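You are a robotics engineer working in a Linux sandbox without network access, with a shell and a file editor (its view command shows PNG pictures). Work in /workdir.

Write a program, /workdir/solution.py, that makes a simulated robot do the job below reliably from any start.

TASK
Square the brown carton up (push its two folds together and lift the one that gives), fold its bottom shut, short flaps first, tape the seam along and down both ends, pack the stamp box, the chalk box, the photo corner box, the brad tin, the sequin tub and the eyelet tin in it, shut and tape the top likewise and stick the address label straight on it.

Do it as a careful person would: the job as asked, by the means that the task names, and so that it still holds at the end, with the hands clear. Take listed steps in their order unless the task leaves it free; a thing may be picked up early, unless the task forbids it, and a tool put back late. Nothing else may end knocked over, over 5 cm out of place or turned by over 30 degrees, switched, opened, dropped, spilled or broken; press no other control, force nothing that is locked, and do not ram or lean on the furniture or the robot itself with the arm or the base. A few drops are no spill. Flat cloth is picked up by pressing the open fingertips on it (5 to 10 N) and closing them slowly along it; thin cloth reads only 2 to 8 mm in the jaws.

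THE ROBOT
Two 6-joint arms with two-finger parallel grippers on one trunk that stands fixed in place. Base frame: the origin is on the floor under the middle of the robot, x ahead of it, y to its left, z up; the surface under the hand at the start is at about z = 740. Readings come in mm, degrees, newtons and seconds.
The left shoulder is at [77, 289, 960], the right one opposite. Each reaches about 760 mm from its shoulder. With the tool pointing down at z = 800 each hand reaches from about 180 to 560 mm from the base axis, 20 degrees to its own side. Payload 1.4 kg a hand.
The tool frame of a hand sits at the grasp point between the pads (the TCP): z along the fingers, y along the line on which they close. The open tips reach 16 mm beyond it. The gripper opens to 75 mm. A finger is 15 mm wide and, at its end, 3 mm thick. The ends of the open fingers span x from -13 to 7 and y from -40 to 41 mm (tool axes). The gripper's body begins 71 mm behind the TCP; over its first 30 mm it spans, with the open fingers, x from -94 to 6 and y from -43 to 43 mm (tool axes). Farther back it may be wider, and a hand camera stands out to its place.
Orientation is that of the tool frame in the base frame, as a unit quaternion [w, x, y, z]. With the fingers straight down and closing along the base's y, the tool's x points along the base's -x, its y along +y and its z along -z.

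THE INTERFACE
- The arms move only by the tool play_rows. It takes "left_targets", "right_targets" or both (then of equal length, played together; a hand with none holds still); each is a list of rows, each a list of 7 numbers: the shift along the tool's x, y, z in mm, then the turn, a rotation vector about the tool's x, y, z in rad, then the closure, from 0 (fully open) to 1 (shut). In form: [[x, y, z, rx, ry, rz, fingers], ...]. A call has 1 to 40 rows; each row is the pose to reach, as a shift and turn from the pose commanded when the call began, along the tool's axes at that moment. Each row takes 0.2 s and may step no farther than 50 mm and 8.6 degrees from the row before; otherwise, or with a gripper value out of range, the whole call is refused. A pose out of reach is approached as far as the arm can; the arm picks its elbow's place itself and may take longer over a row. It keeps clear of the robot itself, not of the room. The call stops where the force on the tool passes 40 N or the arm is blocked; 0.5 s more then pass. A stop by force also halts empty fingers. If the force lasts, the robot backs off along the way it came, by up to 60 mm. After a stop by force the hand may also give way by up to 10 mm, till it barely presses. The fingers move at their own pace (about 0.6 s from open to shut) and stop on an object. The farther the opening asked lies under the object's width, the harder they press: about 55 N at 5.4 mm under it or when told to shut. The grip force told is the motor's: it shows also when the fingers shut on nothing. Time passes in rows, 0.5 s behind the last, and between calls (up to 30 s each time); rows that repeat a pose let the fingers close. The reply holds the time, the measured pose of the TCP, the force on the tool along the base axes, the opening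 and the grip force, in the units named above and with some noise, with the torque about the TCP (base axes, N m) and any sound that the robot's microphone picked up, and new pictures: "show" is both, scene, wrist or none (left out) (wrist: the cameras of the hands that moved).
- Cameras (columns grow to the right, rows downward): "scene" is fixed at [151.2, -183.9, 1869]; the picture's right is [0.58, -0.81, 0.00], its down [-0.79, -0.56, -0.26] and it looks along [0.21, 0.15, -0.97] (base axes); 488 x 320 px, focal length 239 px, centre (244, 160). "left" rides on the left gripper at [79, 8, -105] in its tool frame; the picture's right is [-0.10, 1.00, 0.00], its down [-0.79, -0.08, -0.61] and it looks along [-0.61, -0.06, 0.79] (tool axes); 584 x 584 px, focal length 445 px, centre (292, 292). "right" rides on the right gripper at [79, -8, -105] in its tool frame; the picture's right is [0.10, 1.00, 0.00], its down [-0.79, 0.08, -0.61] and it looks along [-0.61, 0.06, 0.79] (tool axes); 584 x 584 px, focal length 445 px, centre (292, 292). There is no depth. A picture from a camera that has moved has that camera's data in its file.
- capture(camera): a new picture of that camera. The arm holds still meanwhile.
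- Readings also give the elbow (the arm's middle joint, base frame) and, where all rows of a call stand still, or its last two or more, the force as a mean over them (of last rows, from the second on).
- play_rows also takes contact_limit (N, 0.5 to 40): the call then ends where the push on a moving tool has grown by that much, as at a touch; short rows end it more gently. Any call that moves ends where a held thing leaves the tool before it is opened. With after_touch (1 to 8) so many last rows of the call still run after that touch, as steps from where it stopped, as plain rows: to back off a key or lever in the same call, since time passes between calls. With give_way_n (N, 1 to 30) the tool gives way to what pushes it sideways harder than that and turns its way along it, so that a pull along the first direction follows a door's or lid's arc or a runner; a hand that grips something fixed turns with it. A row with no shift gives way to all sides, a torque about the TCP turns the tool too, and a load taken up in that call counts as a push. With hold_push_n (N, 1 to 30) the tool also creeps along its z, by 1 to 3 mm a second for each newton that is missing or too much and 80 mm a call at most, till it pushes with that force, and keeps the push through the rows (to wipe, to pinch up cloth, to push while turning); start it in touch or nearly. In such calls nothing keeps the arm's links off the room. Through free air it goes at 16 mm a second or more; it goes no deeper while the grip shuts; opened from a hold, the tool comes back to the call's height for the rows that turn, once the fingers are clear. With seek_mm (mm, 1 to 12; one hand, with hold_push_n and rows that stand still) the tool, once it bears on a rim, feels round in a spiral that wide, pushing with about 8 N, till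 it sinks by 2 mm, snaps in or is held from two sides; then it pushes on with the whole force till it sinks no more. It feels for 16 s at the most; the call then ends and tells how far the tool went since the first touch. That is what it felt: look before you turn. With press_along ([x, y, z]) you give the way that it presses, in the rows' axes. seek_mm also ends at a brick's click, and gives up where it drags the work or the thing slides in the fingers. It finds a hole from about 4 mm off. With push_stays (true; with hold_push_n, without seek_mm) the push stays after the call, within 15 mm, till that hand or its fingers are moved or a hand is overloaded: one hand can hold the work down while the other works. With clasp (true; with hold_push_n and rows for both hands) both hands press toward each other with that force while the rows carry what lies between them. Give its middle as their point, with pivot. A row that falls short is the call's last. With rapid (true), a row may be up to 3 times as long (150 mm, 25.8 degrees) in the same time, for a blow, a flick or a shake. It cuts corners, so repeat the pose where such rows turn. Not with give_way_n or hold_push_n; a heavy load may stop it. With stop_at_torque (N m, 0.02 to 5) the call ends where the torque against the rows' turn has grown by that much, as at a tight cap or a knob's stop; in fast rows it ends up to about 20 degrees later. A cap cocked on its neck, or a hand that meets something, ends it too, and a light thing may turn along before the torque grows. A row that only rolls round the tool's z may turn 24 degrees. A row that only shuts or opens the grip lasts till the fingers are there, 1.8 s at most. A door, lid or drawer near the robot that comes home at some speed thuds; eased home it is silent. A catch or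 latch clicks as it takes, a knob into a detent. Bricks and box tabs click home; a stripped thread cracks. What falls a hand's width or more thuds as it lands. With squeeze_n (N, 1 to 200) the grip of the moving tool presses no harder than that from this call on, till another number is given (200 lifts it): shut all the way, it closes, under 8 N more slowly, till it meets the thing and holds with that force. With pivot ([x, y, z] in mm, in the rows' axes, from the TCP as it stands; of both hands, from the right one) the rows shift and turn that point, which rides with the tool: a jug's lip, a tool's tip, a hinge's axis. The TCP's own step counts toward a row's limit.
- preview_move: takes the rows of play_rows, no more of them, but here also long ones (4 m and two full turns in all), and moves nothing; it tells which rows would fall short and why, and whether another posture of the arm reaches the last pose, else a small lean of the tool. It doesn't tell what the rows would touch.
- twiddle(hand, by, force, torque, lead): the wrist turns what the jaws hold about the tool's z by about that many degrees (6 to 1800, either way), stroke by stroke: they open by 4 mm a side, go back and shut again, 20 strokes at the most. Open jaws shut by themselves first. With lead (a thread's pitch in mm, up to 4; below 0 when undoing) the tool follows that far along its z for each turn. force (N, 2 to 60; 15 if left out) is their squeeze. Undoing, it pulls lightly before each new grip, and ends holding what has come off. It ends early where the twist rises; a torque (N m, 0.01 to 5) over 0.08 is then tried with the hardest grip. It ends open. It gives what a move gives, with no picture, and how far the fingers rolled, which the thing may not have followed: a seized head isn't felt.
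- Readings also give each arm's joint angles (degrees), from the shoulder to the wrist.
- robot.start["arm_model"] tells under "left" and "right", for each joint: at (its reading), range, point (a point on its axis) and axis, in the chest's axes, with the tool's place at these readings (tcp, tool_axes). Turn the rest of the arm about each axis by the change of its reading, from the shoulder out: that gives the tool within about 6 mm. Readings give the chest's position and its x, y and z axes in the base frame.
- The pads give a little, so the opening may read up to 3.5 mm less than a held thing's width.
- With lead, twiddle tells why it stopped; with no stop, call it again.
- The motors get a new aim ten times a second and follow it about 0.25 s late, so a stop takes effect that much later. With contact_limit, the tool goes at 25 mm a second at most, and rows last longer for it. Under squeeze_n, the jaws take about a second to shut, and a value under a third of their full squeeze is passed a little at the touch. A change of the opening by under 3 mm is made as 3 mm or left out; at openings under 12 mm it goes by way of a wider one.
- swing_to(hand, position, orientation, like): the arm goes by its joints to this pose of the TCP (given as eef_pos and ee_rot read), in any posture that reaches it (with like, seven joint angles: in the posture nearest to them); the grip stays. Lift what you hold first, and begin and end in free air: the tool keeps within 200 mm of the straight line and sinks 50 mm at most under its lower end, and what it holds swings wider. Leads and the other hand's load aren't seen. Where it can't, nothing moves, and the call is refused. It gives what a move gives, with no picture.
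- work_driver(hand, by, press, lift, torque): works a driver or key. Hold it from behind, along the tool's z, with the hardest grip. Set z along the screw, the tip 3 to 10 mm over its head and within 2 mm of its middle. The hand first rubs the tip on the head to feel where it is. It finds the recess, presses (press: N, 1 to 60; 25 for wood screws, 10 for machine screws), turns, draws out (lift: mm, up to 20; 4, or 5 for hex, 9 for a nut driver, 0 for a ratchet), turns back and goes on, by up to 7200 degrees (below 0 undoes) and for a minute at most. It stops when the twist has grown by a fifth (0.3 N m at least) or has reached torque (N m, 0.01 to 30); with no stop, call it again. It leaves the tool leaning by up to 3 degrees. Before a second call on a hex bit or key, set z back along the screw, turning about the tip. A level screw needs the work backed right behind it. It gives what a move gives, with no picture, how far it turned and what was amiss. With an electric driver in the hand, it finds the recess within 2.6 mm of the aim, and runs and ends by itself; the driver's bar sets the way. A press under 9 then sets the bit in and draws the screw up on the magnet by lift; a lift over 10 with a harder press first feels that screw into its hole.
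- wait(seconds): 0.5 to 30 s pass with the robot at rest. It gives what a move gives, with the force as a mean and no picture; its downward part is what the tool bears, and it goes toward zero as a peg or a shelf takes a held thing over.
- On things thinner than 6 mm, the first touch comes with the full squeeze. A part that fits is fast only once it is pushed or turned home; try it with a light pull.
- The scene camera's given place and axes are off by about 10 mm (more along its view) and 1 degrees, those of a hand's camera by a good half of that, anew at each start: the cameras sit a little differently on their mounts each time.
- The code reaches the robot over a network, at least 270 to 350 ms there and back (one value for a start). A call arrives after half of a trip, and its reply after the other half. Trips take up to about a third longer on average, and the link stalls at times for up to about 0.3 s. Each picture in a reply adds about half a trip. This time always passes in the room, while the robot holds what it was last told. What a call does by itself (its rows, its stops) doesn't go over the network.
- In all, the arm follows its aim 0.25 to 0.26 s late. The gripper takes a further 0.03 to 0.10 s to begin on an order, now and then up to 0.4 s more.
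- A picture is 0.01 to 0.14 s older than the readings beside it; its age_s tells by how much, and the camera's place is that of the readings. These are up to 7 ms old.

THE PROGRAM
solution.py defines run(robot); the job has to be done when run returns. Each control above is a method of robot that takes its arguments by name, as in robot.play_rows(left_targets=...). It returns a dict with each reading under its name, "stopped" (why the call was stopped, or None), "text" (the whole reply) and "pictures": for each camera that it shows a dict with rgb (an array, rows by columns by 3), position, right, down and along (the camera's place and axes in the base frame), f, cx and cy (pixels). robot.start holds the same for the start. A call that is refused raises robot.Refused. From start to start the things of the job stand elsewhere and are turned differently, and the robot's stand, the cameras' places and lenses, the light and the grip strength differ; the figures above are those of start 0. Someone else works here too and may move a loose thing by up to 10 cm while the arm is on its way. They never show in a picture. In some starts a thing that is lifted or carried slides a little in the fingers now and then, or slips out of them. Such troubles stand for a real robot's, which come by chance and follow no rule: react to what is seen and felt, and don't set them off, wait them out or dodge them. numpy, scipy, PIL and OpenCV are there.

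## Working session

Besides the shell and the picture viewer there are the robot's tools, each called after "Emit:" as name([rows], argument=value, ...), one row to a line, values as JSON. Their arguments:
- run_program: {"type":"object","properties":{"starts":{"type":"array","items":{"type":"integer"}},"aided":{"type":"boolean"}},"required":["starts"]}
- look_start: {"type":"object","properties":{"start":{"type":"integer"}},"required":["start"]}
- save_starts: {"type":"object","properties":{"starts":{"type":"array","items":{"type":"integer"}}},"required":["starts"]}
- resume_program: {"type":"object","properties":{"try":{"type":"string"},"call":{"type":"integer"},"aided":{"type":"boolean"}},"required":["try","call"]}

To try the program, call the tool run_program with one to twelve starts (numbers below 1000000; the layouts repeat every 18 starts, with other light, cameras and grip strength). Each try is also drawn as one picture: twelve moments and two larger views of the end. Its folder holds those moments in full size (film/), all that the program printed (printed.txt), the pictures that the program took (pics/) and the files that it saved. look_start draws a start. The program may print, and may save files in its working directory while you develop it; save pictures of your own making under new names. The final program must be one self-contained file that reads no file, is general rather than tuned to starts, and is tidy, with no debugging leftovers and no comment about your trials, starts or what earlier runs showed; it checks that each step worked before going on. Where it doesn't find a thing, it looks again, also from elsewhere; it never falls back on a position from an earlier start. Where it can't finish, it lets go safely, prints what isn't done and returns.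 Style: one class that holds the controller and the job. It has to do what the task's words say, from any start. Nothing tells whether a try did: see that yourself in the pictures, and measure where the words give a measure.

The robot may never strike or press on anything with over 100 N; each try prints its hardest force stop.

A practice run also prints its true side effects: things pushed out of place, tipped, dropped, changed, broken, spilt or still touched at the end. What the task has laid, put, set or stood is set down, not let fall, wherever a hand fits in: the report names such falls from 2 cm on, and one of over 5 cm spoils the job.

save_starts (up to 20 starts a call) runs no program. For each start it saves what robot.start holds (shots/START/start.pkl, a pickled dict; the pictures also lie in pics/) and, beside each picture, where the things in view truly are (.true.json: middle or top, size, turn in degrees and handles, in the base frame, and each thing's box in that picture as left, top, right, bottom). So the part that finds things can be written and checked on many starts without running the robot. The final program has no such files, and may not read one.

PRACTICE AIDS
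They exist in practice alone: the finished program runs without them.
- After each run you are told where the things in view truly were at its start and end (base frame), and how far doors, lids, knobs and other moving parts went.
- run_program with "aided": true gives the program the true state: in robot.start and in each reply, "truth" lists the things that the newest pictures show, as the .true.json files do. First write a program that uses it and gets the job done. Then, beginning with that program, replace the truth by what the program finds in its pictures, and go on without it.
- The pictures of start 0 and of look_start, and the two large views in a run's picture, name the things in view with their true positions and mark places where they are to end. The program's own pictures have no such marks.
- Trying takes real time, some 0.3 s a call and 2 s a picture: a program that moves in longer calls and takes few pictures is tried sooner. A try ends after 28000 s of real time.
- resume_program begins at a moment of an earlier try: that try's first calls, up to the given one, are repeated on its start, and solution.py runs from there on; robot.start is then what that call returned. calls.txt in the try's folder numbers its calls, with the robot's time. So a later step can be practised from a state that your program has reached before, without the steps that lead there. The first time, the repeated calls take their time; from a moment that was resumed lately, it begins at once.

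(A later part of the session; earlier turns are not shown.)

```bash
cd /workdir/dev; cat x0.py
```

```text
def boxpose(j):
    "centre and u axis from truth"
    T=truth(j);c=T['carton'];f=A(*c['centre'])
    if 'back wall' in T:
        b=A(*T['back wall']['centre']);ctr=(f+b)/2
    elif 'left wall' in T and 'right wall' in T:ctr=(A(*T['left wall']['centre'])+A(*T['right wall']['centre']))/2
    else:ctr=None
    return ctr,c['yaw'],c['tilt']
def clasp_axes(hand,phi,gam=25):
    s=1 if hand=='left' else -1
    z=A(np.sin(np.radians(gam)),-s*np.cos(np.radians(gam)),0)
    return turn(Y,phi)@frame(z,y=s*Z)
def cone(s,gam,phi): return turn(Y,phi-90)@turn(X,-s*(90-gam))@down()
def flip(j,c0,yaw0,c1,yaw1,size0,size1,off,sense=1,F=7,half=116):
    "size = (half extent along x, half height) before; off = contact offset (x,z)"
    phi0=26 if sense>0 else 108
    def aims(a,c,yaw,out,F):
        Rz=turn(Z,yaw);o={}
        for h,s in(('left',1),('right',-1)):
            R=Rz@cone(s,54,phi0+sense*a*82/90)
            p=c+Rz@(turn(Y,sense*a)@A(off[0],0,off[1])+A(0,s*(half+out),0))
            o[h]=(tip(p,R),R,1,-s*F*Rz[:,1])
        return o
    def way(*L,**k):j.move(**{h:[a[h] for a in L] for h in HANDS},**k)
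    for h in HANDS:j.contact[h]=FINGERTIP
    j.blocks['box']=Block(c0,turn(Z,yaw0),A(size1,114,size0))
    for h,a in aims(0,c0,yaw0,25,0).items():j.travel(h,*a[:3])
    way(aims(0,c0,yaw0,6,0),speed=100)
    way(aims(0,c0,yaw0,-1,F),speed=40,show='scene');say(j,'clasped')
    L=[]
    for a in(0,15,30,45,60,75,90):
        r=np.radians(a);c=c0+(c1-c0)*a/90;c[2]=741+size0*np.cos(r)+size1*np.sin(r)+(25 if a<80 else 12)
        L.append(aims(a,c,yaw0+(yaw1-yaw0)*a/90,-1,F))
    way(*L[:4],speed=100,show='scene');say(j,'half');way(*L[4:],speed=100,show='scene');say(j,'turned')
    way(aims(90,c1+6*Z,yaw1,-1,F),speed=40,show='scene');say(j,'down')
    way(aims(90,c1+6*Z,yaw1,0,F/3),aims(90,c1+6*Z,yaw1,6,0),speed=20)
    way(aims(90,c1+5*Z,yaw1,20,0),speed=100,show='scene');say(j,'free')
    j.blocks['box']=Block(c1,turn(Z,yaw1),A(size0,114,size1))
def world10(j):
    j.blocks['feeder']=Block(A(571,-358,777),np.eye(3),A(85,62,40))
    j.blocks['items']=Block(A(450,-330,760),np.eye(3),A(200,150,20))
    j.blocks['gun']=Block(A(350,545,770),np.eye(3),A(65,155,30))
    j.blocks['tin']=Block(A(592,478,755),np.eye(3),A(25,25,15))
    j.blocks['leaflet']=Block(A(730,120,850),turn(Y,25),A(40,160,140))
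def lean(side,tilt=0): return turn(X,side)@down(0,tilt)
def short_aims(c,yaw,al,rho=58,off=0,lam=None):
    "c: centre of the rim at the short flaps' hinges"
    Rz=turn(Z,yaw);o={};a=np.radians(al)
    for h,s in(('left',1),('right',-1)):
        l=np.radians(np.interp(al,[0,90,150],[50,35,22]) if lam is None else lam)
        R=Rz@frame(A(0.1,-s*np.sin(l),-np.cos(l)),x=s*Y)
        p=c+Rz@(A(0,s*110,0)+rho*A(0,-s*np.sin(a),np.cos(a))+(7+off)*A(0,s*np.cos(a),np.sin(a)))
        o[h]=(tip(p,R),R,1,NO_PUSH)
    return o
def way(j,*L,**k):return j.move(**{h:[a[h] for a in L] for h in HANDS},**k)
def flaps(j,end='bottom'):
    T=truth(j);return {n[0]:T[f'{n} {end} flap']['now'] for n in('left','right','front','back') if f'{n} {end} flap' in T}
def long_aims(c,yaw,al,rho=60,off=0,far='right',lam=45,dy=8,F=0):
    "c: centre of the rim at the long flaps' hinges"
    Rz=turn(Z,yaw);o={};a=np.radians(al);l=np.radians(lam)
    for h,s in(('left',1),('right',-1)):
        k=1 if h==far else -1
        R=Rz@frame(A(0.1 if k>0 else 0.35,-s*np.sin(l),-np.cos(l)),x=s*Y)
        p=c+Rz@(A(k*80,s*dy,0)+rho*A(-k*np.sin(a),0,np.cos(a))+(8+off)*A(k*np.cos(a),0,np.sin(a)))
        o[h]=(tip(p,R),R,1,-F*Z)
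    return o
def park(j):
    R=down(0)
    j.go('left',A(345,305,850),R,0.2,arcs=True)
    j.go('left',A(345,305,762),speed=80);j.go('left',grip=1,rest=4)
    j.load['left']=(4.5,A(-100,15,-5))
    j.move(left=[(A(345,305,790),),(A(330,450,790),down(90))],speed=120)
    j.load['left']=(0,A(-100,15,-5))
    j.go('left',A(330,450,762),speed=60,rest=1);j.go('left',grip=0.1,rest=3);j.go('left',A(330,450,860))
ROLLER=A(235,-32.5,0)
def gun_axes(beta,psi):
    s=turn(Z,beta)@X;c,sn=np.cos(np.radians(psi)),np.sin(np.radians(psi))
    gx=c*s+sn*Z;gy=sn*s-c*Z
    return np.column_stack([gx,gy,np.cross(gx,gy)])
def gun_aim(j,roller,beta,psi,push=NO_PUSH):
    Rg=gun_axes(beta,psi);gp,gR=j.grasp
    return (roller+Rg@(gp-ROLLER),Rg@gR,1,push)
def roller_at(j,hand='left'):
    p,R=j.pose(hand);gp,gR=j.grasp
    return p+R@gR.T@(ROLLER-gp)
GUN_BALLS=np.array([(x,0,0,20) for x in(-45,-15,15,45)]+[(130+30*np.cos(a),25.5+30*np.sin(a),z,27) for a in np.arange(8)*np.pi/4 for z in(-8,8)]+[(x,y,z,r) for x,y,r in((235,-32.5,14),(222,-15,11),(205,-12,18)) for z in(-17,0,17)],float)
def take_gun(j,h,yaw,hand='left'):
    Rg=turn(Z,yaw);gp=A(25,0,-9);R=Rg@down(180);p=h+Rg@gp
    j.travel(hand,p+70*Z,R,0.25);j.go(hand,p,speed=80);j.go(hand,grip=1,rest=5)
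    p,R=j.pose(hand);gp=Rg.T@(p-h);gp[1]=0;gR=down(180);j.grasp=(gp,gR)
    j.load[hand]=(4.5,gR.T@(A(90,12,0)-gp));j.contact[hand]=gR.T@(ROLLER-gp)
    j.blocks.pop('gun',None)
    j.go(hand,j.aim[hand].p+70*Z,speed=100)
    j.carried[hand]=np.c_[(GUN_BALLS[:,:3]-gp)@gR,GUN_BALLS[:,3]]
def look_pose(hand,target,dist,az,el):
    a=turn(Z,az)@A(np.cos(np.radians(el)),0,-np.sin(np.radians(el)))
    R=down(az,90-el-37.6+10);return target-dist*a-R@A(79,0,-105),R
def gsay(j,tag):
    g=truth(j).get('red tape gun');a=j.aim['left'];gp,gR=j.grasp
    r=roller_at(j);print(f"[{j.robot.n} {tag}] roller{r.round()} e{r-(a.p+a.R@gR.T@(ROLLER-gp))} F{j.force('left').round()} w{j.width('left'):.0f}",(g['centre'],g['yaw'],g['tilt'],g['foot_top_z']) if g else '',[ (t['name'],t['centre']) for t in j.reading.get('truth',[]) if 'tape' in t['name'] and 'gun' not in t['name']])
def hold(j,s):
    while s>0:j.note(j.robot.wait(seconds=min(30,s)));s-=30
def swivel(j,c0,b0,c1,b1,phi=33,F=7,half=115,height=132):
    def aims(c,b,out,F):
        Rz=turn(Z,b-90);o={}
        for h,s in(('left',1),('right',-1)):
            R=Rz@cone(s,54,phi if s>0 else 70);o[h]=(tip(c+Rz@A(0,s*(half+out),0),R),R,1,-s*F*Rz[:,1])
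        return o
    for h in HANDS:j.contact[h]=FINGERTIP
    for h,a in aims(c0,b0,25,0).items():j.travel(h,*a[:3])
    way(j,aims(c0,b0,6,0),speed=100);way(j,aims(c0,b0,-1,F),speed=40)
    way(j,*[aims(c0+(c1-c0)*t+14*Z,b0+(b1-b0)*t,-1,F) for t in np.linspace(0,1,7)],speed=80,show='scene');say(j,'swivelled')
    way(j,aims(c1+4*Z,b1,-1,F),speed=40)
    way(j,aims(c1+4*Z,b1,0,F/3),aims(c1+4*Z,b1,6,0),speed=20)
    way(j,aims(c1+4*Z,b1,22,0),speed=100,show='scene');say(j,'free')
    j.blocks['box']=Block(A(c1[0],c1[1],741+height),turn(Z,b1),A(114,86,height))
def long_aims(c,b,al,rho=60,off=0,F=0,tilt=25,dn=0):
    "c: centre of the rim at the long flaps' hinges"
    Rz=turn(Z,b);o={};a=np.radians(al)
    for h,s in(('left',1),('right',-1)):
        R=down(b,tilt if s>0 else 40,-s*np.interp(al,[0,90],[40,30]))
        p=c+Rz@(A(0,s*82,0)+rho*A(0,-s*np.sin(a),np.cos(a))+(4+off)*A(0,s*np.cos(a),np.sin(a)))
        o[h]=(tip(p,R),R,1,F*Rz@A(0,-s*np.cos(a),-np.sin(a))-dn*Z)
    return o
def boxat(j):
    T=truth(j);t=T['carton'];f=A(*t['centre']);y=t['yaw']
    return f+82*turn(Z,y+90)@X,y+180
def taping(j,c,b):
    s=turn(Z,b)@X;n=turn(Z,b)@Y
    def G(ds,dz,psi,Fs=0,Fz=0):return gun_aim(j,c+ds*s+dz*Z,b,psi,Fs*s+Fz*Z)
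    def rep(tag):
        T=truth(j);a=j.aim['left'];gp,gR=j.grasp;r=roller_at(j);e=r-(a.p+a.R@gR.T@(ROLLER-gp));F=j.force('left')
        print(f"[{j.robot.n} {tag}] s{(r-c)@s:.0f} n{(r-c)@n:.0f} z{r[2]-c[2]:.0f} e {e@s:.0f} {e[2]:.0f} F {F@s:.0f} {F[2]:.0f} RFz {j.force('right')[2]:.0f} gap {j.clearance('left',*a[:2],ignore=('box',)):.0f}",*flaps(j).values(),*((T['carton']['centre'],T['carton']['yaw'],T['carton']['tilt']) if 'carton' in T else ''),[k for k in T if 'tape' in k and 'gun' not in k])
    return s,n,G,rep
def pinch_aim(c,b,grip,back=0,tilt=50,side=-1):
    R=down(b,tilt);return (c+turn(Z,b)@A(-90,side*82,50)-back*R[:,2],R,grip,NO_PUSH)
def drag(j,c0,b0,c1,b1,hand='right',side=-1):
    j.travel(hand,*pinch_aim(c0,b0,.2,60,side=side)[:3])
    j.move(**{hand:[pinch_aim(c0,b0,.2,side=side)]},speed=80);j.go(hand,grip=1,rest=4,show='scene');say(j,'pinched',(hand,))
    j.move(**{hand:[pinch_aim(c0+(c1-c0)*t,b0+(b1-b0)*t,1,side=side) for t in np.linspace(0,1,9)[1:]]},speed=70,rest=2,show='scene');say(j,'dragged',(hand,))
    j.go(hand,grip=.4,rest=3);j.move(**{hand:[pinch_aim(c1,b1,.4,60,side=side)]},speed=100,show='scene');say(j,'free',(hand,))
def fold_long(j,c,b):
    S=lambda a,**k:long_aims(c,b,a,rho=68,**k)
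    for h in HANDS:j.contact[h]=FINGERTIP
    for h,a in S(0,off=25).items():j.travel(h,*a[:3])
    way(j,S(0,off=0),S(5,F=4,dn=1),speed=30)
    way(j,*[S(a,F=F,dn=2.5) for a,F in((12,7),(20,7),(30,6.3),(45,5),(60,4.5),(75,4.5),(90,4.5))],speed=40,rest=2,show='scene');say(j,'long')
    hold(j,10)
    way(j,S(70,F=3),S(45),S(30),speed=60,show='scene');say(j,'rest')
    n=turn(Z,b)@Y
    j.move(**{h:[(j.aim[h].p+k*30*n+70*Z,)] for h,k in(('left',1),('right',-1))},speed=100)
def crease_aim(c,b,side,al,s,tilt,grip,back=0,dn=0,rho=55):
    Rz=turn(Z,b);Q=turn(X,side*al);R=Rz@Q@down(0,tilt)
    return (c+Rz@(A(s,side*82,0)+Q@A(0,0,rho))-back*R[:,2],R,grip,-dn*Z)
def crease(j,hand,c,b,side,s,tilt,top,rho=55):
    C=lambda al,g,**k:crease_aim(c,b,side,al,s,tilt,g,rho=rho,**k)
    j.contact[hand]=A(0,0,0)
    j.travel(hand,*C(0,.3,back=60)[:3])
    j.move(**{hand:[C(0,.3)]},speed=80);j.go(hand,grip=1,rest=4)
    j.move(**{hand:[C(0,1,dn=5)]},speed=60)
    for a in np.arange(15,top+1,15):
        j.move(**{hand:[C(a-7,1,dn=5),C(a,1,dn=5)]},speed=60,rest=2,show='scene');say(j,f'crease{a}',(hand,));print('    M',j.reading[hand+'_moment'])
    j.move(**{hand:[C(top*.7,1,dn=3),C(top*.4,1)]},speed=60)
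    j.go(hand,grip=.5,rest=3);j.move(**{hand:[C(top*.4,.5,back=60)]},speed=100,show='scene');say(j,'free',(hand,))
def fold_long(j,c,b,first=10):
    S=lambda a,**k:long_aims(c,b,a,rho=66,**k)
    for h in HANDS:j.contact[h]=FINGERTIP
    for h,a in S(first,off=25).items():j.travel(h,*a[:3])
    way(j,S(first,off=0),S(25,F=2),S(40,F=4),speed=40,show='scene');say(j,'40')
    way(j,*[S(a,F=F) for a,F in((50,4.5),(60,4.5),(75,4.5),(90,4.5))],speed=40,rest=2,show='scene');say(j,'long')
    hold(j,10)
    way(j,S(70,F=3),S(45),S(30),speed=60,show='scene');say(j,'rest')
    n=turn(Z,b)@Y
    j.move(**{h:[(j.aim[h].p+k*30*n+70*Z,)] for h,k in(('left',1),('right',-1))},speed=100)
def regrasp_truth(j):
    g=truth(j)['red tape gun'];p,R=j.pose('left');gp,gR=j.grasp;Rg=R@gR.T
    gp=Rg.T@(p-A(*g['centre']))+A(93.5,18,0);print('grasp',j.grasp[0],gp);j.grasp=(gp,gR)
    j.load['left']=(4.5,gR.T@(A(90,12,0)-gp));j.contact['left']=gR.T@(ROLLER-gp)
    j.carried['left']=np.c_[(GUN_BALLS[:,:3]-gp)@gR,GUN_BALLS[:,3]]
def put_gun(j,h,yaw,hand='left'):
    Rg=turn(Z,yaw);gp,gR=j.grasp;R=Rg@gR;p=h+Rg@A(gp[0],gp[1],-11)
    j.travel(hand,p+50*Z,R);j.go(hand,p+3*Z,speed=60)
    j.load[hand]=(0,A(0,0,0));j.go(hand,p,speed=60);j.go(hand,grip=.2,rest=3);j.go(hand,p+70*Z,speed=100)
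    j.carried[hand]=np.zeros((0,4));j.contact[hand]=FINGERTIP
    j.blocks['gun']=Block(h+Rg@A(93,18,0),Rg,A(155,65,30))
def flip2(j,c0,yaw0,c1,yaw1,size0,size1,off,half,sense=1,F=7):
    "size0/size1: half height before/after; off = contact offset (x,z) from the middle"
    def aim(h,phi0,a,c,yaw,out,F):
        s=1 if h=='left' else -1;Rz=turn(Z,yaw);R=Rz@cone(s,54,phi0+sense*a*82/90)
        p=c+Rz@(turn(Y,sense*a)@A(off[0],0,off[1])+A(0,s*(half+out),0))
        return (tip(p,R),R,1,-s*F*Rz[:,1])
    P=[]
    for a in(0,15,30,45,60,75,90):
        r=np.radians(a);t=min(1,a/60);c=c0+(c1-c0)*t;c[2]=741+size0*np.cos(r)+size1*np.sin(r)+(25 if a<80 else 12)
        P.append((a,c,yaw0+(yaw1-yaw0)*t))
    ends=[(0,c0,yaw0,25),(0,c0,yaw0,0),(90,c1,yaw1,20)]+[p+(0,) for p in P]
    def room(h,phi):
        o=[]
        for e in ends:
            a=aim(h,phi,*e,0);q,r=inverse(h,*a[:2]);o+=[2*r,gap_to_blocks(arm_balls(h,q,hand_balls(1)),stacked(ROBOT_BLOCKS+[j.blocks['table']]))]
        return min(o)
    phi={h:max(range(10,126,3),key=lambda p:room(h,p)) for h in HANDS};print(phi,[round(room(h,phi[h])) for h in HANDS])
    aims=lambda *a:{h:aim(h,phi[h],*a) for h in HANDS}
    for h in HANDS:j.contact[h]=FINGERTIP
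    j.blocks['box']=Block(c0,turn(Z,yaw0),A(size1,half-2,size0))
    for h,a in aims(0,c0,yaw0,25,0).items():j.travel(h,*a[:3])
    way(j,aims(0,c0,yaw0,6,0),speed=100)
    way(j,aims(0,c0,yaw0,-1,F),speed=40,show='scene');say(j,'clasped')
    L=[aims(*p,-1,F) for p in P]
    way(j,*L[:4],speed=100,show='scene');say(j,'half');way(j,*L[4:],speed=100,show='scene');say(j,'turned')
    way(j,aims(90,c1+6*Z,yaw1,-1,F),speed=40,show='scene');say(j,'down')
    way(j,aims(90,c1+6*Z,yaw1,0,F/3),aims(90,c1+6*Z,yaw1,6,0),speed=20)
    way(j,aims(90,c1+5*Z,yaw1,20,0),speed=100,show='scene');say(j,'free')
    j.blocks['box']=Block(c1,turn(Z,yaw1),A(size0,half-2,size1))
```

```bash
cd /workdir/dev; cat x1.py; for f in e8 e9 e11 e14 e15 e25 e26 e27 e29 e32 lib t2; do echo "#### $f"; cat $f.py; done
```

```text
ITEMS={'stamp box':(78,46,30),'chalk box':(72,50,22),'photo corner box':(62,40,34),'brad tin':(52,52,24),'sequin tub':(44,44,38),'eyelet tin':(48,48,30)}
FLOOR=749.
def set_box(j,c,b,rim=845,short=(0,0),long=(0,0)):
    R=turn(Z,b);j.blocks={k:v for k,v in j.blocks.items() if not k.startswith('box')};h=(rim-741)/2;c=A(c[0],c[1],0)
    for i,k in enumerate((-1,1)):
        j.blocks[f'box s{k}']=Block(c+R@A(k*112,0,741+h),R,A(2,84,h));j.blocks[f'box n{k}']=Block(c+R@A(0,k*82,741+h),R,A(114,2,h))
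        Q=R@turn(Y,-k*short[i]);j.blocks[f'box fs{k}']=Block(c+R@A(k*112,0,rim-4)+40*Q[:,2],Q,A(2,80,41))
        Q=R@turn(X,k*long[i]);j.blocks[f'box fn{k}']=Block(c+R@A(0,k*82,rim)+40*Q[:,2],Q,A(112,2,41))
def set_item(j,name,p,yaw):j.blocks[name]=Block(A(*p),turn(Z,yaw),A(*ITEMS[name])/2)
def see(j,cams=('scene',)):
    for c in cams:
        j.note(j.robot.capture(camera=c))
        for t in j.reading.get('truth',[]):
            if t['name'] in ITEMS:set_item(j,t['name'],t['centre'],t['yaw'])
def box_truth(j,b0):
    T=truth(j)
    for n,d in(('carton',82),('back wall',82),('left wall',112),('right wall',112)):
        if n in T:
            t=T[n]
            if n=='carton':y=t['yaw']
            else:y=np.degrees(np.arctan2(*[T[m] for m in('back top flap','front top flap') if m in T][0]['axis'][1::-1]))
            b=b0+wrap(y-b0,180);f=A(*t['centre']);u=turn(Z,b)@(Y if d==82 else X)
            return min((f+k*d*u for k in(-1,1)),key=lambda c:np.linalg.norm((c-j.boxc)[:2])),b
def drag2(j,c0,b0,c1,b1,rim):
    def aim(way,t,grip,back=0):
        hand,end,side,tilt,s=way;b=b0+(b1-b0)*t+end;R=down(b,tilt);c=c0+(c1-c0)*t
        return (A(c[0],c[1],rim+55)+turn(Z,b)@A(s,side*82,0)-back*R[:,2],R,grip,NO_PUSH)
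    def score(way):
        k=way[2]*(-1 if way[1] else 1);g=j.gauge(way[0],.4,('box',));g0=j.gauge(way[0],.4,(f'box fn{k}',f'box n{k}'));o=[]
        for t,back in [(0,60),(1,60)]+[(t,0) for t in np.linspace(0,1,7)]:
            q,room=inverse(way[0],*aim(way,t,.3,back)[:2]);o+=[g(q),3*room,40]+([3*g0(q)] if t==0 else[])
        return min(o)-abs(way[3]-35)*.1
    way=max(((h,e,s,t,x) for h in HANDS for e in(0,180) for s in(-1,1) for t in(15,30,45,60) for x in(-90,-60,-30)),key=score);hand=way[0];print(way,score(way))
    j.travel(hand,*aim(way,0,.4,60)[:3])
    j.move(**{hand:[aim(way,0,.4)]},speed=80,exact=True);j.go(hand,grip=1,rest=4,squeeze_n=200)
    j.move(**{hand:[aim(way,t,1) for t in np.linspace(0,1,9)[1:]]},speed=70,rest=2)
    j.go(hand,grip=.5,rest=3);j.move(**{hand:[aim(way,1,.5,60)]},speed=100,show='scene');say(j,'dragged',(hand,))
def item_balls(name):
    l,w,h=ITEMS[name]
    if l==w:xy=[(l/2-6)*A(np.cos(a),np.sin(a)) for a in np.arange(12)*np.pi/6]
    else:xy=[(x*(l/2-6),y*(w/2-6)) for x in(-1,0,1) for y in(-1,1)]
    return np.array([(*p,z*(h/2-6),6) for p in xy for z in(-1,1)])
def pick(j,hand,name,tilt0,off,depth=16):
    l,w,h=ITEMS[name];B=j.blocks[name];yaw0=np.degrees(np.arctan2(B.axes[1,0],B.axes[0,0]));grip=max(0,1-(w+26)/75)
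    g=j.gauge(hand,grip,(name,'table'));gt=j.gauge(hand,grip,(name,))
    def pose(yaw,t,up=0):
        R=down(yaw,t);f=turn(Z,yaw)@X
        p=B.centre+(h/2-depth)*Z+(-off+depth/2*np.tan(np.radians(t)))*f
        return p-12*R[:,2]+(4+up)*Z,R
    def score(a):
        o=[]
        for up in(0,30,70):
            q,room=inverse(hand,*pose(*a,up));o+=[g(q),gt(q)+10,4*room]
        return min(min(o),14)+.02*min(o)-.3*abs(a[1]-tilt0)
    a=max(((y,t) for y in(range(0,360,10) if l==w else(yaw0,yaw0+180)) for t in range(0,56,3)),key=score);print(name,a,round(score(a),1))
    j.travel(hand,*pose(*a,70),grip);j.go(hand,*pose(*a,28),speed=70,rest=3,exact=True);j.go(hand,*pose(*a),speed=50,rest=3,exact=True);say(j,'at',(hand,),False)
    j.go(hand,grip=1,rest=6,squeeze_n=25);p,R=j.pose(hand)
    Ri=turn(Z,a[0]);j.held=(R.T@(B.centre-p),R.T@Ri);del j.blocks[name]
    j.load[hand]=(.6,j.held[0]);j.go(hand,*pose(*a,70),speed=100)
    I=item_balls(name);j.carried[hand]=np.c_[j.held[0]+I[:,:3]@j.held[1].T,I[:,3]]
    return a[1]
def put_in(j,hand,name,c,b,slot,yaw,tilt):
    l,w,h=ITEMS[name];grip=1-(w+8)/75;hp,hR=j.held;I=item_balls(name);target=A(c[0],c[1],0)+turn(Z,b)@A(*slot,0)
    g=j.gauge(hand,grip,('table',))
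    def pose(a):
        R=down(yaw+a[0],a[1],a[2]);Ri=R@hR;low=(I[:,:3]@Ri[2]).min()-6
        ctr=A(target[0]+a[4],target[1]+a[5],FLOOR+abs(a[3])-low);return ctr-R@hp,R,ctr[2]-FLOOR-h/2
    def score(a):
        p,R,fall=pose(a);q,room=inverse(hand,p,R)
        return min(g(q),4*room,7)-.2*fall-.4*max(0,fall-16)-.3*np.hypot(a[4],a[5])-(.02 if l==w else .15)*abs(a[0])
    a,top=climb(score,(0,tilt,0,8,0,0),(6,6,10,6,4,4),j.random,20)
    p,R,fall=pose(a);print('  place',a,'fall',round(fall),'gap',round(g(inverse(hand,p,R)[0]),1),'z',round(p[2]))
    way=[(p,R)];e=np.r_[p[:2],a[:3]];gaps=[]
    while True:
        z=way[-1][0][2]+25;P=lambda x:(A(x[0],x[1],z),down(yaw+x[2],x[3],x[4]))
        def score(x):
            q,room=inverse(hand,*P(x));return min(g(q),4*room,25)-.012*((x-e)**2).sum()
        e,top=climb(score,e,(4,4,3,4,4),j.random,8);way.append(P(e));gaps.append(round(g(inverse(hand,*way[-1])[0])))
        if z>975:break
    
    j.travel(hand,*way[-1],speed=150);E=[]
    for i in range(len(way)-2,-1,-2):
        j.move(**{hand:way[max(i-1,0):i+1][::-1]},speed=60,rest=3,exact=True);e=j.pose(hand)[0]-j.aim[hand].p;E.append(e.round())
        if np.linalg.norm(e)>12:j.note(j.robot.capture(camera='scene'));say(j,'stuck');raise Trouble(str(E))
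    print('  E',*E)
    j.load[hand]=(0,A(0,0,0));j.go(hand,grip=grip,rest=4);j.carried[hand]=np.zeros((0,4))
    j.move(**{hand:way[1:]},speed=80,show='both')
    set_item(j,name,target+(FLOOR+h/2)*Z,b)
    T=truth(j)
    if name in T:
        t=T[name];set_item(j,name,t['centre'],t['yaw']);print('  lies',turn(Z,-b)@(A(*t['centre'])-A(c[0],c[1],0)),wrap(t['yaw']-b,180),t.get('tilt'))
def pack(j,c,b):
    for name,hand,slot,end,tilt,off in(('stamp box','right',(-66,40),180,28,20),('chalk box','right',(-68,-26),180,28,20),('brad tin','right',(66,40),0,40,0),('eyelet tin','left',(68,-30),0,42,0),('sequin tub','right',(6,40),0,8,0),('photo corner box','right',(6,-26),0,8,0)):
        other=HANDS[hand=='left'];k=1 if other=='left' else -1
        if k*j.aim[other].p[1]<300:j.travel(other,A(270,k*330,975),down(0,5))
        t=pick(j,hand,name,tilt,off)
        put_in(j,hand,name,c,b,slot,b+end,t)
        if j.reading.get('truth'):c,b=box_truth(j,b);j.boxc=c;set_box(j,c,b);print('  box',c,b)
    return c,b
def world(j):
    j.blocks.pop('items',0);j.blocks.pop('tin',0);j.blocks['wall']=Block(A(500,-780,1000),np.eye(3),A(900,100,900))
    for n,p,y in(('stamp box',(292,-210,756),-115),('chalk box',(455,-221,752),52),('photo corner box',(447,-447,757),-46),('brad tin',(598,-246,752),0),('sequin tub',(318,-399,759),0),('eyelet tin',(592,478,755),0)):set_item(j,n,p,y)
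#### e8
def park(j):
    R=down(0)
    j.go('left',A(345,305,850),R,0.2,arcs=True)
    j.go('left',A(345,305,762),speed=80);j.go('left',grip=1,rest=4)
    j.load['left']=(4.5,A(-100,15,-5))
    j.move(left=[(A(345,305,790),),(A(330,450,790),down(90))],speed=120)
    j.load['left']=(0,A(-100,15,-5))
    j.go('left',A(330,450,762),speed=60,rest=1);j.go('left',grip=0.1,rest=3);j.go('left',A(330,450,860))
def experiment(j):
    cal10(j);park(j)
    R=down(0)
    a,b=A(425,180,752),A(425,-100,755)
    j.move(left=[(tip(a+50*Z,R),R,1)],right=[(tip(b+50*Z,R),R,1)],arcs=True)
    j.move(left=[(tip(a,R),R,1,-4*Z)],right=[(tip(b,R),R,1,-4*Z)],speed=60,show='scene');say(j,'press')
    j.move(left=[(tip(a+A(-40,10,0),R),R,1,A(-2,1,-4))],right=[(tip(b+A(0,10,0),R),R,1,A(0,1,-4))],speed=40,rest=2,show='scene');say(j,'drag')
    j.move(left=[(tip(a+A(-25,20,0),R),R,1,A(1,1,-4))],right=[(tip(b+A(-25,20,0),R),R,1,A(-2,1,-4))],speed=40,rest=2,show='scene');say(j,'drag')
    j.move(left=[(None,None,1,NO_PUSH),(j.aim['left'].p+50*Z,)],right=[(None,None,1,NO_PUSH),(j.aim['right'].p+50*Z,)],show='scene');say(j,'up')
    c=truth(j)['carton'];x=c['centre'][0];yl=c['centre'][1]+110;yh=yl-220
    RL=down(0,0,-36);RR=down(0,0,0)
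    j.move(left=[(tip(A(x,yl+12,790),RL),RL,1)],right=[(tip(A(x,yh-172,790),RR),RR,1)])
    j.move(left=[(tip(A(x,yl+6,742),RL),RL,1,-2*Z)],right=[(tip(A(x,yh-170,742),RR),RR,1)],speed=60)
    F=24
    j.move(left=[(tip(A(x,yl-5,742),RL),RL,1,A(0,-F,-3))],right=[(tip(A(x,yh-157,742),RR),RR,1,A(0,F,0))],speed=40,rest=1);say(j,str(F))
    def corner(th):
        t=np.radians(th);e=np.arctan2(160*np.sin(t),220+160*np.cos(t))
        return A(x,yh-160*np.cos(t),745+160*np.sin(t)),A(0,np.cos(e),-np.sin(e))
    def rp(th,F,tilt=0,deep=0,s=0):
        R=down(0,tilt,s);c,d=corner(th)
        return (tip(c+A(0,-3-deep*.2,-4-deep),R),R,1,F*d)
    def lp(F): return (tip(A(x,yl+2-F*.3,742),RL),RL,1,A(0,-F,-2))
    j.move(right=[rp(5,F),rp(10,20),rp(15,14)],left=[lp(F),lp(20),lp(14)],speed=25,rest=1,show='scene');say(j,'15')
    if TH(j)<8:return
    j.move(right=[rp(22,10),rp(30,7),rp(45,5,10,4),rp(60,4,20,8),rp(75,4,25,8),rp(90,4,30,8)],left=[lp(10),lp(7),lp(4)],speed=50,rest=1,show='scene');say(j,'90')
    j.move(right=[rp(t,0,t/3,8) for t in(75,60,45,30,22)],left=[lp(1)],speed=80,rest=1,show='scene');say(j,'rest')
    def nest(th,F,out=0,dn=0):
        c,d=corner(th);R=down(0,0,np.clip(90-th/2,30,62))
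        depth=min(20/np.tan(np.radians(th/2))-4/np.sin(np.radians(th/2)),35)
        return (tip(c+(depth-out)*R[:,2],R),R,1-40/75,F*d-dn*Z)
    j.move(right=[(j.aim['right'].p-30*Y,),nest(33,0,60)],speed=100,show='both');say(j,'before nest')
    j.move(right=[nest(33,0),nest(45,2),nest(60,3),nest(75,4),nest(90,4),nest(98,4,0,3)],left=[lp(2),lp(3)],speed=50,show='both');say(j,'98')
    j.move(left=[(tip(A(x,yl+20,752),RL),RL,1,NO_PUSH),(tip(A(x,yl+160,850),RL),RL)],speed=100,show='scene');say(j,'left away')
    for th in(115,130,142):
        j.move(right=[nest(th,3,0,3)],speed=50,show='scene');say(j,str(th))
    j.move(right=[nest(t,0) for t in(130,115,100,85)]+[nest(75,0,40)],speed=50,show='both');say(j,'released')
#### e9
def lean(side,tilt=0): return turn(X,side)@down(0,tilt)
def experiment(j):
    c=truth(j)['carton'];x=c['centre'][0];yl=c['centre'][1]+110;yh=yl-220
    sk=-np.radians(c['yaw']+90)
    xl=x+110*sk;xr=x-270*sk
    G=60;S=17;fp=A(0,-G/2,16);j.contact['right']=fp
    def lp(F,s=-45,dy=0,z=742,dn=2): R=lean(s);return (tip(A(xl,yl+2-F*.3+dy,z),R),R,1,A(0,-F,-dn))
    def rp(th,F,dn=0,out=0,up=0):
        R=lean(S,min(25,th/3.));t=np.radians(th);e=np.arctan2(160*np.sin(t),220+160*np.cos(t))
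        top=745+160*np.sin(t)+4;z=max(top-G*np.sin(np.radians(S))-1+3*np.sin(np.radians(min(25,th/3))),742)
        y=yh-160*np.cos(t)-max(4*np.sin(t),(4+(top-4-z)*-np.cos(t))/max(np.sin(t),.3) if th>76 else 0)
        return (A(xl+(xr-xl)*max(0,1-th/45),y-out+.2*F,z+up)-R@fp,R,1-G/75,F*A(0,np.cos(e),-np.sin(e))-dn*Z)
    j.move(left=[lp(0,dy=10,z=790,dn=0)],right=[rp(2,0,0,12,50)])
    j.move(left=[lp(0,dy=4)],right=[rp(2,0,0,10)],speed=60)
    F=20
    j.move(left=[lp(F)],right=[rp(2,F)],speed=40,rest=1);say(j,str(F))
    j.move(right=[rp(8,F),rp(13,18),rp(18,12)],left=[lp(F),lp(18),lp(12)],speed=25,rest=1,show='scene');say(j,'18')
    if TH(j)<8:return
    j.move(right=[rp(24,9),rp(30,6),rp(45,4),rp(60,3),rp(75,3),rp(90,3,2)],left=[lp(9),lp(6),lp(4),lp(3)],speed=60,rest=1,show='scene');say(j,'90')
    j.move(left=[lp(2,-35,0,762,0)],speed=40)
    yl-=120;yh-=120
    j.move(left=[lp(4,-35,0,762,0)],right=[rp(90,3,0)],speed=60,show='scene');say(j,'slid')
    j.move(right=[rp(98,3,7)],speed=40)
    j.move(left=[lp(0,-35,40,770,0),lp(0,-35,170,860,0)],speed=100,show='scene');say(j,'left away')
    for th in(115,132,145):
        j.move(right=[rp(th-8,2,6),rp(th,1,6)],speed=50,show='scene');say(j,str(th))
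    j.move(right=[rp(130,0,3),rp(115,0,1),rp(100,0),rp(85,0),rp(85,0,0,20,20)],speed=50,show='scene');say(j,'released')
#### e11
def experiment(j):
    world10(j)
    flip(j,A(421,12,825),1,A(395,10,872),0,84,131,(-25,3))
    print(boxpose(j))
#### e14
def experiment(j):
    c=A(392,8,920)
    for h,a in short_aims(c,0,0,off=18).items():j.travel(h,*a[:3])
    S=lambda a,**k:short_aims(c,0,a,**k)
    last=0
    for al,hold in((95,1),(120,1),(140,1),(140,50),(152,1)):
        way(j,*[S(a) for a in np.linspace(last,al,7)],speed=80,rest=hold,show='scene');f=flaps(j);say(j,str(al))
        last=al-75
        way(j,*[S(a) for a in np.linspace(al,last,5)],speed=80,show='scene');print('   rest',flaps(j))
#### e15
def hold(j,s):
    while s>0:j.note(j.robot.wait(seconds=min(30,s)));s-=30
def experiment(j):
    c=A(394,10,920);yaw=1
    S=lambda a,**k:short_aims(c,yaw,a,**k)
    for al,t in((152,20),(152,40)):
        way(j,*[S(a) for a in np.linspace(80,al,7)],speed=80,rest=2,show='scene');say(j,str(al));hold(j,t)
        way(j,*[S(a) for a in np.linspace(al,75,5)],speed=80,show='scene');print('   rest',flaps(j))
    c=A(394,10,924)
    j.move(**{h:[(j.aim[h].p+A(0,s*40,90),)] for h,s in(('left',1),('right',-1))},speed=100)
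    j.blocks['box']=Block(A(394,10,872),turn(Z,yaw),A(86,114,132))
    for h,a in long_aims(c,yaw,0,off=28).items():j.travel(h,*a[:3])
    S=lambda a,**k:long_aims(c,yaw,a,**k)
    way(j,S(0,off=5),speed=60,show='scene');say(j,'0')
    way(j,S(15),S(30),speed=60,show='scene');say(j,'30')
    if flaps(j).get('f',20)<10:return
    last=30
    for al,t in((92,0),(92,30),(92,120)):
        way(j,*[S(a) for a in np.linspace(last,al,7)],S(al,F=1.5),speed=80,rest=2,show='scene');say(j,str(al));hold(j,t)
        last=25
        way(j,*[S(a) for a in np.linspace(al,last,5)],speed=80,rest=3,show='scene');print('   rest',flaps(j))
#### e25
def experiment(j):
    j.note(j.robot.capture(camera='scene'));c,b=boxat(j);c[2]=924;b=wrap(b);print(c,b)
    j.blocks['box']=Block(A(c[0],c[1],873),turn(Z,b),A(114,86,132))
    crease(j,'right',c,b,-1,-95,55,45)

    c,b=boxat(j);c[2]=924;b=wrap(b)
    crease(j,'right',c,b,1,-95,55,45)
    c,b=boxat(j);c[2]=924;b=wrap(b)
    fold_long(j,c,b)
    j.blocks['box']=Block(A(c[0],c[1],858),turn(Z,b),A(114,86,117))
    j.blocks['gun']=Block(A(313,552,770),np.eye(3),A(65,155,30))
    j.travel('right',A(400,-220,1000),down(60,50),0)
    take_gun(j,A(332,459,769),91)
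#### e26
def experiment(j):
    j.note(j.robot.capture(camera='scene'));c,b=boxat(j);c[2]=926;b=wrap(b);print(c,b)
    s,n,G,rep=taping(j,c,b)
    j.travel('left',*G(-160,-60,-66)[:3],show='scene');regrasp_truth(j)
    R=down(b+45,55);H=lambda dz,F,g=0:(tip(c+78*s+dz*Z,R),R,g,-F*Z)
    j.contact['right']=FINGERTIP
    j.travel('right',*H(75,0)[:3])
    j.move(right=[H(40,2),H(20,7),H(10,9),H(4,11,0.5)],speed=60,rest=4,show='scene');rep('holder')
    j.move(left=[G(-143,-60,-66),G(-130,-60,-66),G(-126,-60,-66,6.5)],speed=40,rest=3,show='scene');rep('wall')
    c=c+s*((roller_at(j)-c)@s+126);s,n,G,rep=taping(j,c,b)
    j.move(left=[G(-126,-35,-67,6,1),G(-126,-12,-68,5,1.5),G(-126,4,-70,4,1)],speed=30,rest=2,show='scene');rep('up')
    for dz in(10,16,22):
        if (roller_at(j)-c)@s>-112:break
        j.move(left=[G(-126,dz,-70,4)],speed=30,rest=2,show='scene');rep('up')
    j.move(left=[G(-100,12,-74,2,-3),G(-90,12,-78,2,-8),G(-70,12,-85,2,-8)],speed=30,rest=2,show='scene');rep('top')
    p=j.aim['right'].p
    j.move(right=[(p,None,None,-5*Z),(p+6*Z,None,None,NO_PUSH),(p+40*Z,)],speed=60,rest=2,show='scene');rep('holder off')
    j.travel('right',*look_pose('right',c+10*s,300,80,30),0,show='both')
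    for s1,psi in((-20,-105),(40,-125),(85,-145)):
        j.move(left=[G(s1,12,psi,2,-8)],speed=40,rest=2,show='scene');rep('top')
    j.note(j.robot.capture(camera='right'))
#### e27
def experiment(j):
    j.note(j.robot.capture(camera='scene'));c,b=boxat(j);c[2]=926;b=wrap(b);print(c,b)
    s,n,G,rep=taping(j,c,b);rep('start')
    j.move(left=[G(124,-50,-152,-6,-1.5)],speed=30,rest=2,show='scene');rep('down')
    for psi,dz in((-140,-50),(-130,-48),(-120,-46),(-110,-44),(-100,-40),(-100,-50)):
        j.move(left=[G(124+max(0,psi+132)*.45,dz,psi,-5,0)],speed=30,rest=2,show='scene');rep(f'cut{psi}')
        if 'snap' in j.reading['text']:break
    j.go('right',j.aim['right'].p-30*s,push=NO_PUSH)
    j.go('left',j.aim['left'].p+30*s,push=NO_PUSH,show='scene');rep('away')
#### e29
def experiment(j):
    c,b=A(397,91,833.5),31
    flip2(j,c,b,A(400,20,855),0,92.5,114,(0,30),86)
    T=truth(j);t=T['carton'];print(t)
    flip2(j,A(400,20,855),0,A(400,20,833.5),0,114,92.5,(30,0),86)
    j.travel('left',A(300,330,1000),down(0,20),0,show='scene');say(j)
#### e32
def experiment(j):
    world(j);c,b=A(400,19,0),-1;set_box(j,c,b)
    j.go('right',j.aim['right'].p+A(0,-40,40))
    c1,b1=A(390,10,0),-60
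    drag2(j,c,b,c1,b1,845);c,b=c1,b1;j.boxc=c
    if j.reading.get('truth'):c,b=box_truth(j,b)
    print(c,b);set_box(j,c,b)
    pack(j,c,b)
#### lib
import pickle,glob
src=''.join(open('/workdir/dev/'+f).read() for f in('p0_head.py','p0b_space.py','p1_motion.py','devlog.py','x0.py','x1.py'))
exec(src)
class FakeRobot:
    def __init__(s,start):s.start=start
def state(run,idx=-1):
    d=glob.glob(f'/workdir/runs/{run}*')[0]
    log=pickle.load(open(d+'/log.pkl','rb'))['log'];S=pickle.load(open(d+'/states.pkl','rb'))
    r=dict(log[0][2])
    for l in (log[:idx+1] if idx>=0 else log):r.update(l[2])
    j=Job(FakeRobot(r));k=(round(r['time'],1),)+tuple(np.round(r['left_eef_pos']))+tuple(np.round(r['right_eef_pos']))
    j.__dict__.update(pickle.loads(S[k]));j.aim={h:Aim(*a) for h,a in j.aim.items()};j.blocks={h:Block(*a) for h,a in j.blocks.items()}
    return j
class Dry:
    "kinematic stand-in for the robot"
    Refused=RuntimeError
    def __init__(s,start):
        s.start=start;s.r={k:v for k,v in start.items() if k not in('pictures','arm_model')};s.n=0;s.cmd={};s.q={}
        for h in HANDS:
            w,x,y,z=start[h+'_ee_rot'];s.cmd[h]=(A(*start[h+'_eef_pos']),Rotation.from_quat([x,y,z,w]).as_matrix());s.q[h]=inverse(h,*s.cmd[h])[0]
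    def play_rows(s,**k):
        s.n+=1
        for h in HANDS:
            if h+'_targets' in k:
                p0,R0=s.cmd[h]
                for r in np.array(k[h+'_targets']):
                    p,R=p0+R0@r[:3],R0@Rotation.from_rotvec(r[3:6]).as_matrix();qc=inverse(h,p,R)[0]-DROOP;L=lag_limit(qc)-BACKLASH;s.q[h]=np.clip(s.q[h],qc-L,qc+L)
                s.cmd[h]=(p,R);p,R=forward(h,s.q[h])[:2]
                x,y,z,w=Rotation.from_matrix(R).as_quat();q=np.degrees(inverse(h,p,R)[0])*([-1,1,1,1,1,-1] if h=='left' else [1,1,1,1,-1,1])+[0,0,90,0,90,0]
                s.r.update({h+'_eef_pos':list(p),h+'_ee_rot':[w,x,y,z],h+'_joint angles':list(np.insert(q,2,0)),h+'_width':75*(1-r[6])})
                n=len(k[h+'_targets'])
        s.r['time']+=n*.2+.8
        return dict(s.r,stopped=None,text='',pictures={})
    def capture(s,**k):s.n+=1;return dict(s.r,stopped=None,text='',pictures={})
    def wait(s,seconds):s.r['time']+=seconds;return s.capture()
def dry(n):return Job(Dry(pickle.load(open(f'/workdir/shots/{n}/start.pkl','rb'))))
#### t2
import sys
exec(open('lib.py').read());exec(open(sys.argv[1]).read())
j=state(sys.argv[2],int(sys.argv[3]) if len(sys.argv)>3 else -1);j.reading.pop('truth',0);j.robot=Dry(j.reading)
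for h in HANDS:j.robot.cmd[h]=forward(h,j.command[h])[:2]
experiment(j);print('ok',j.robot.n)
```

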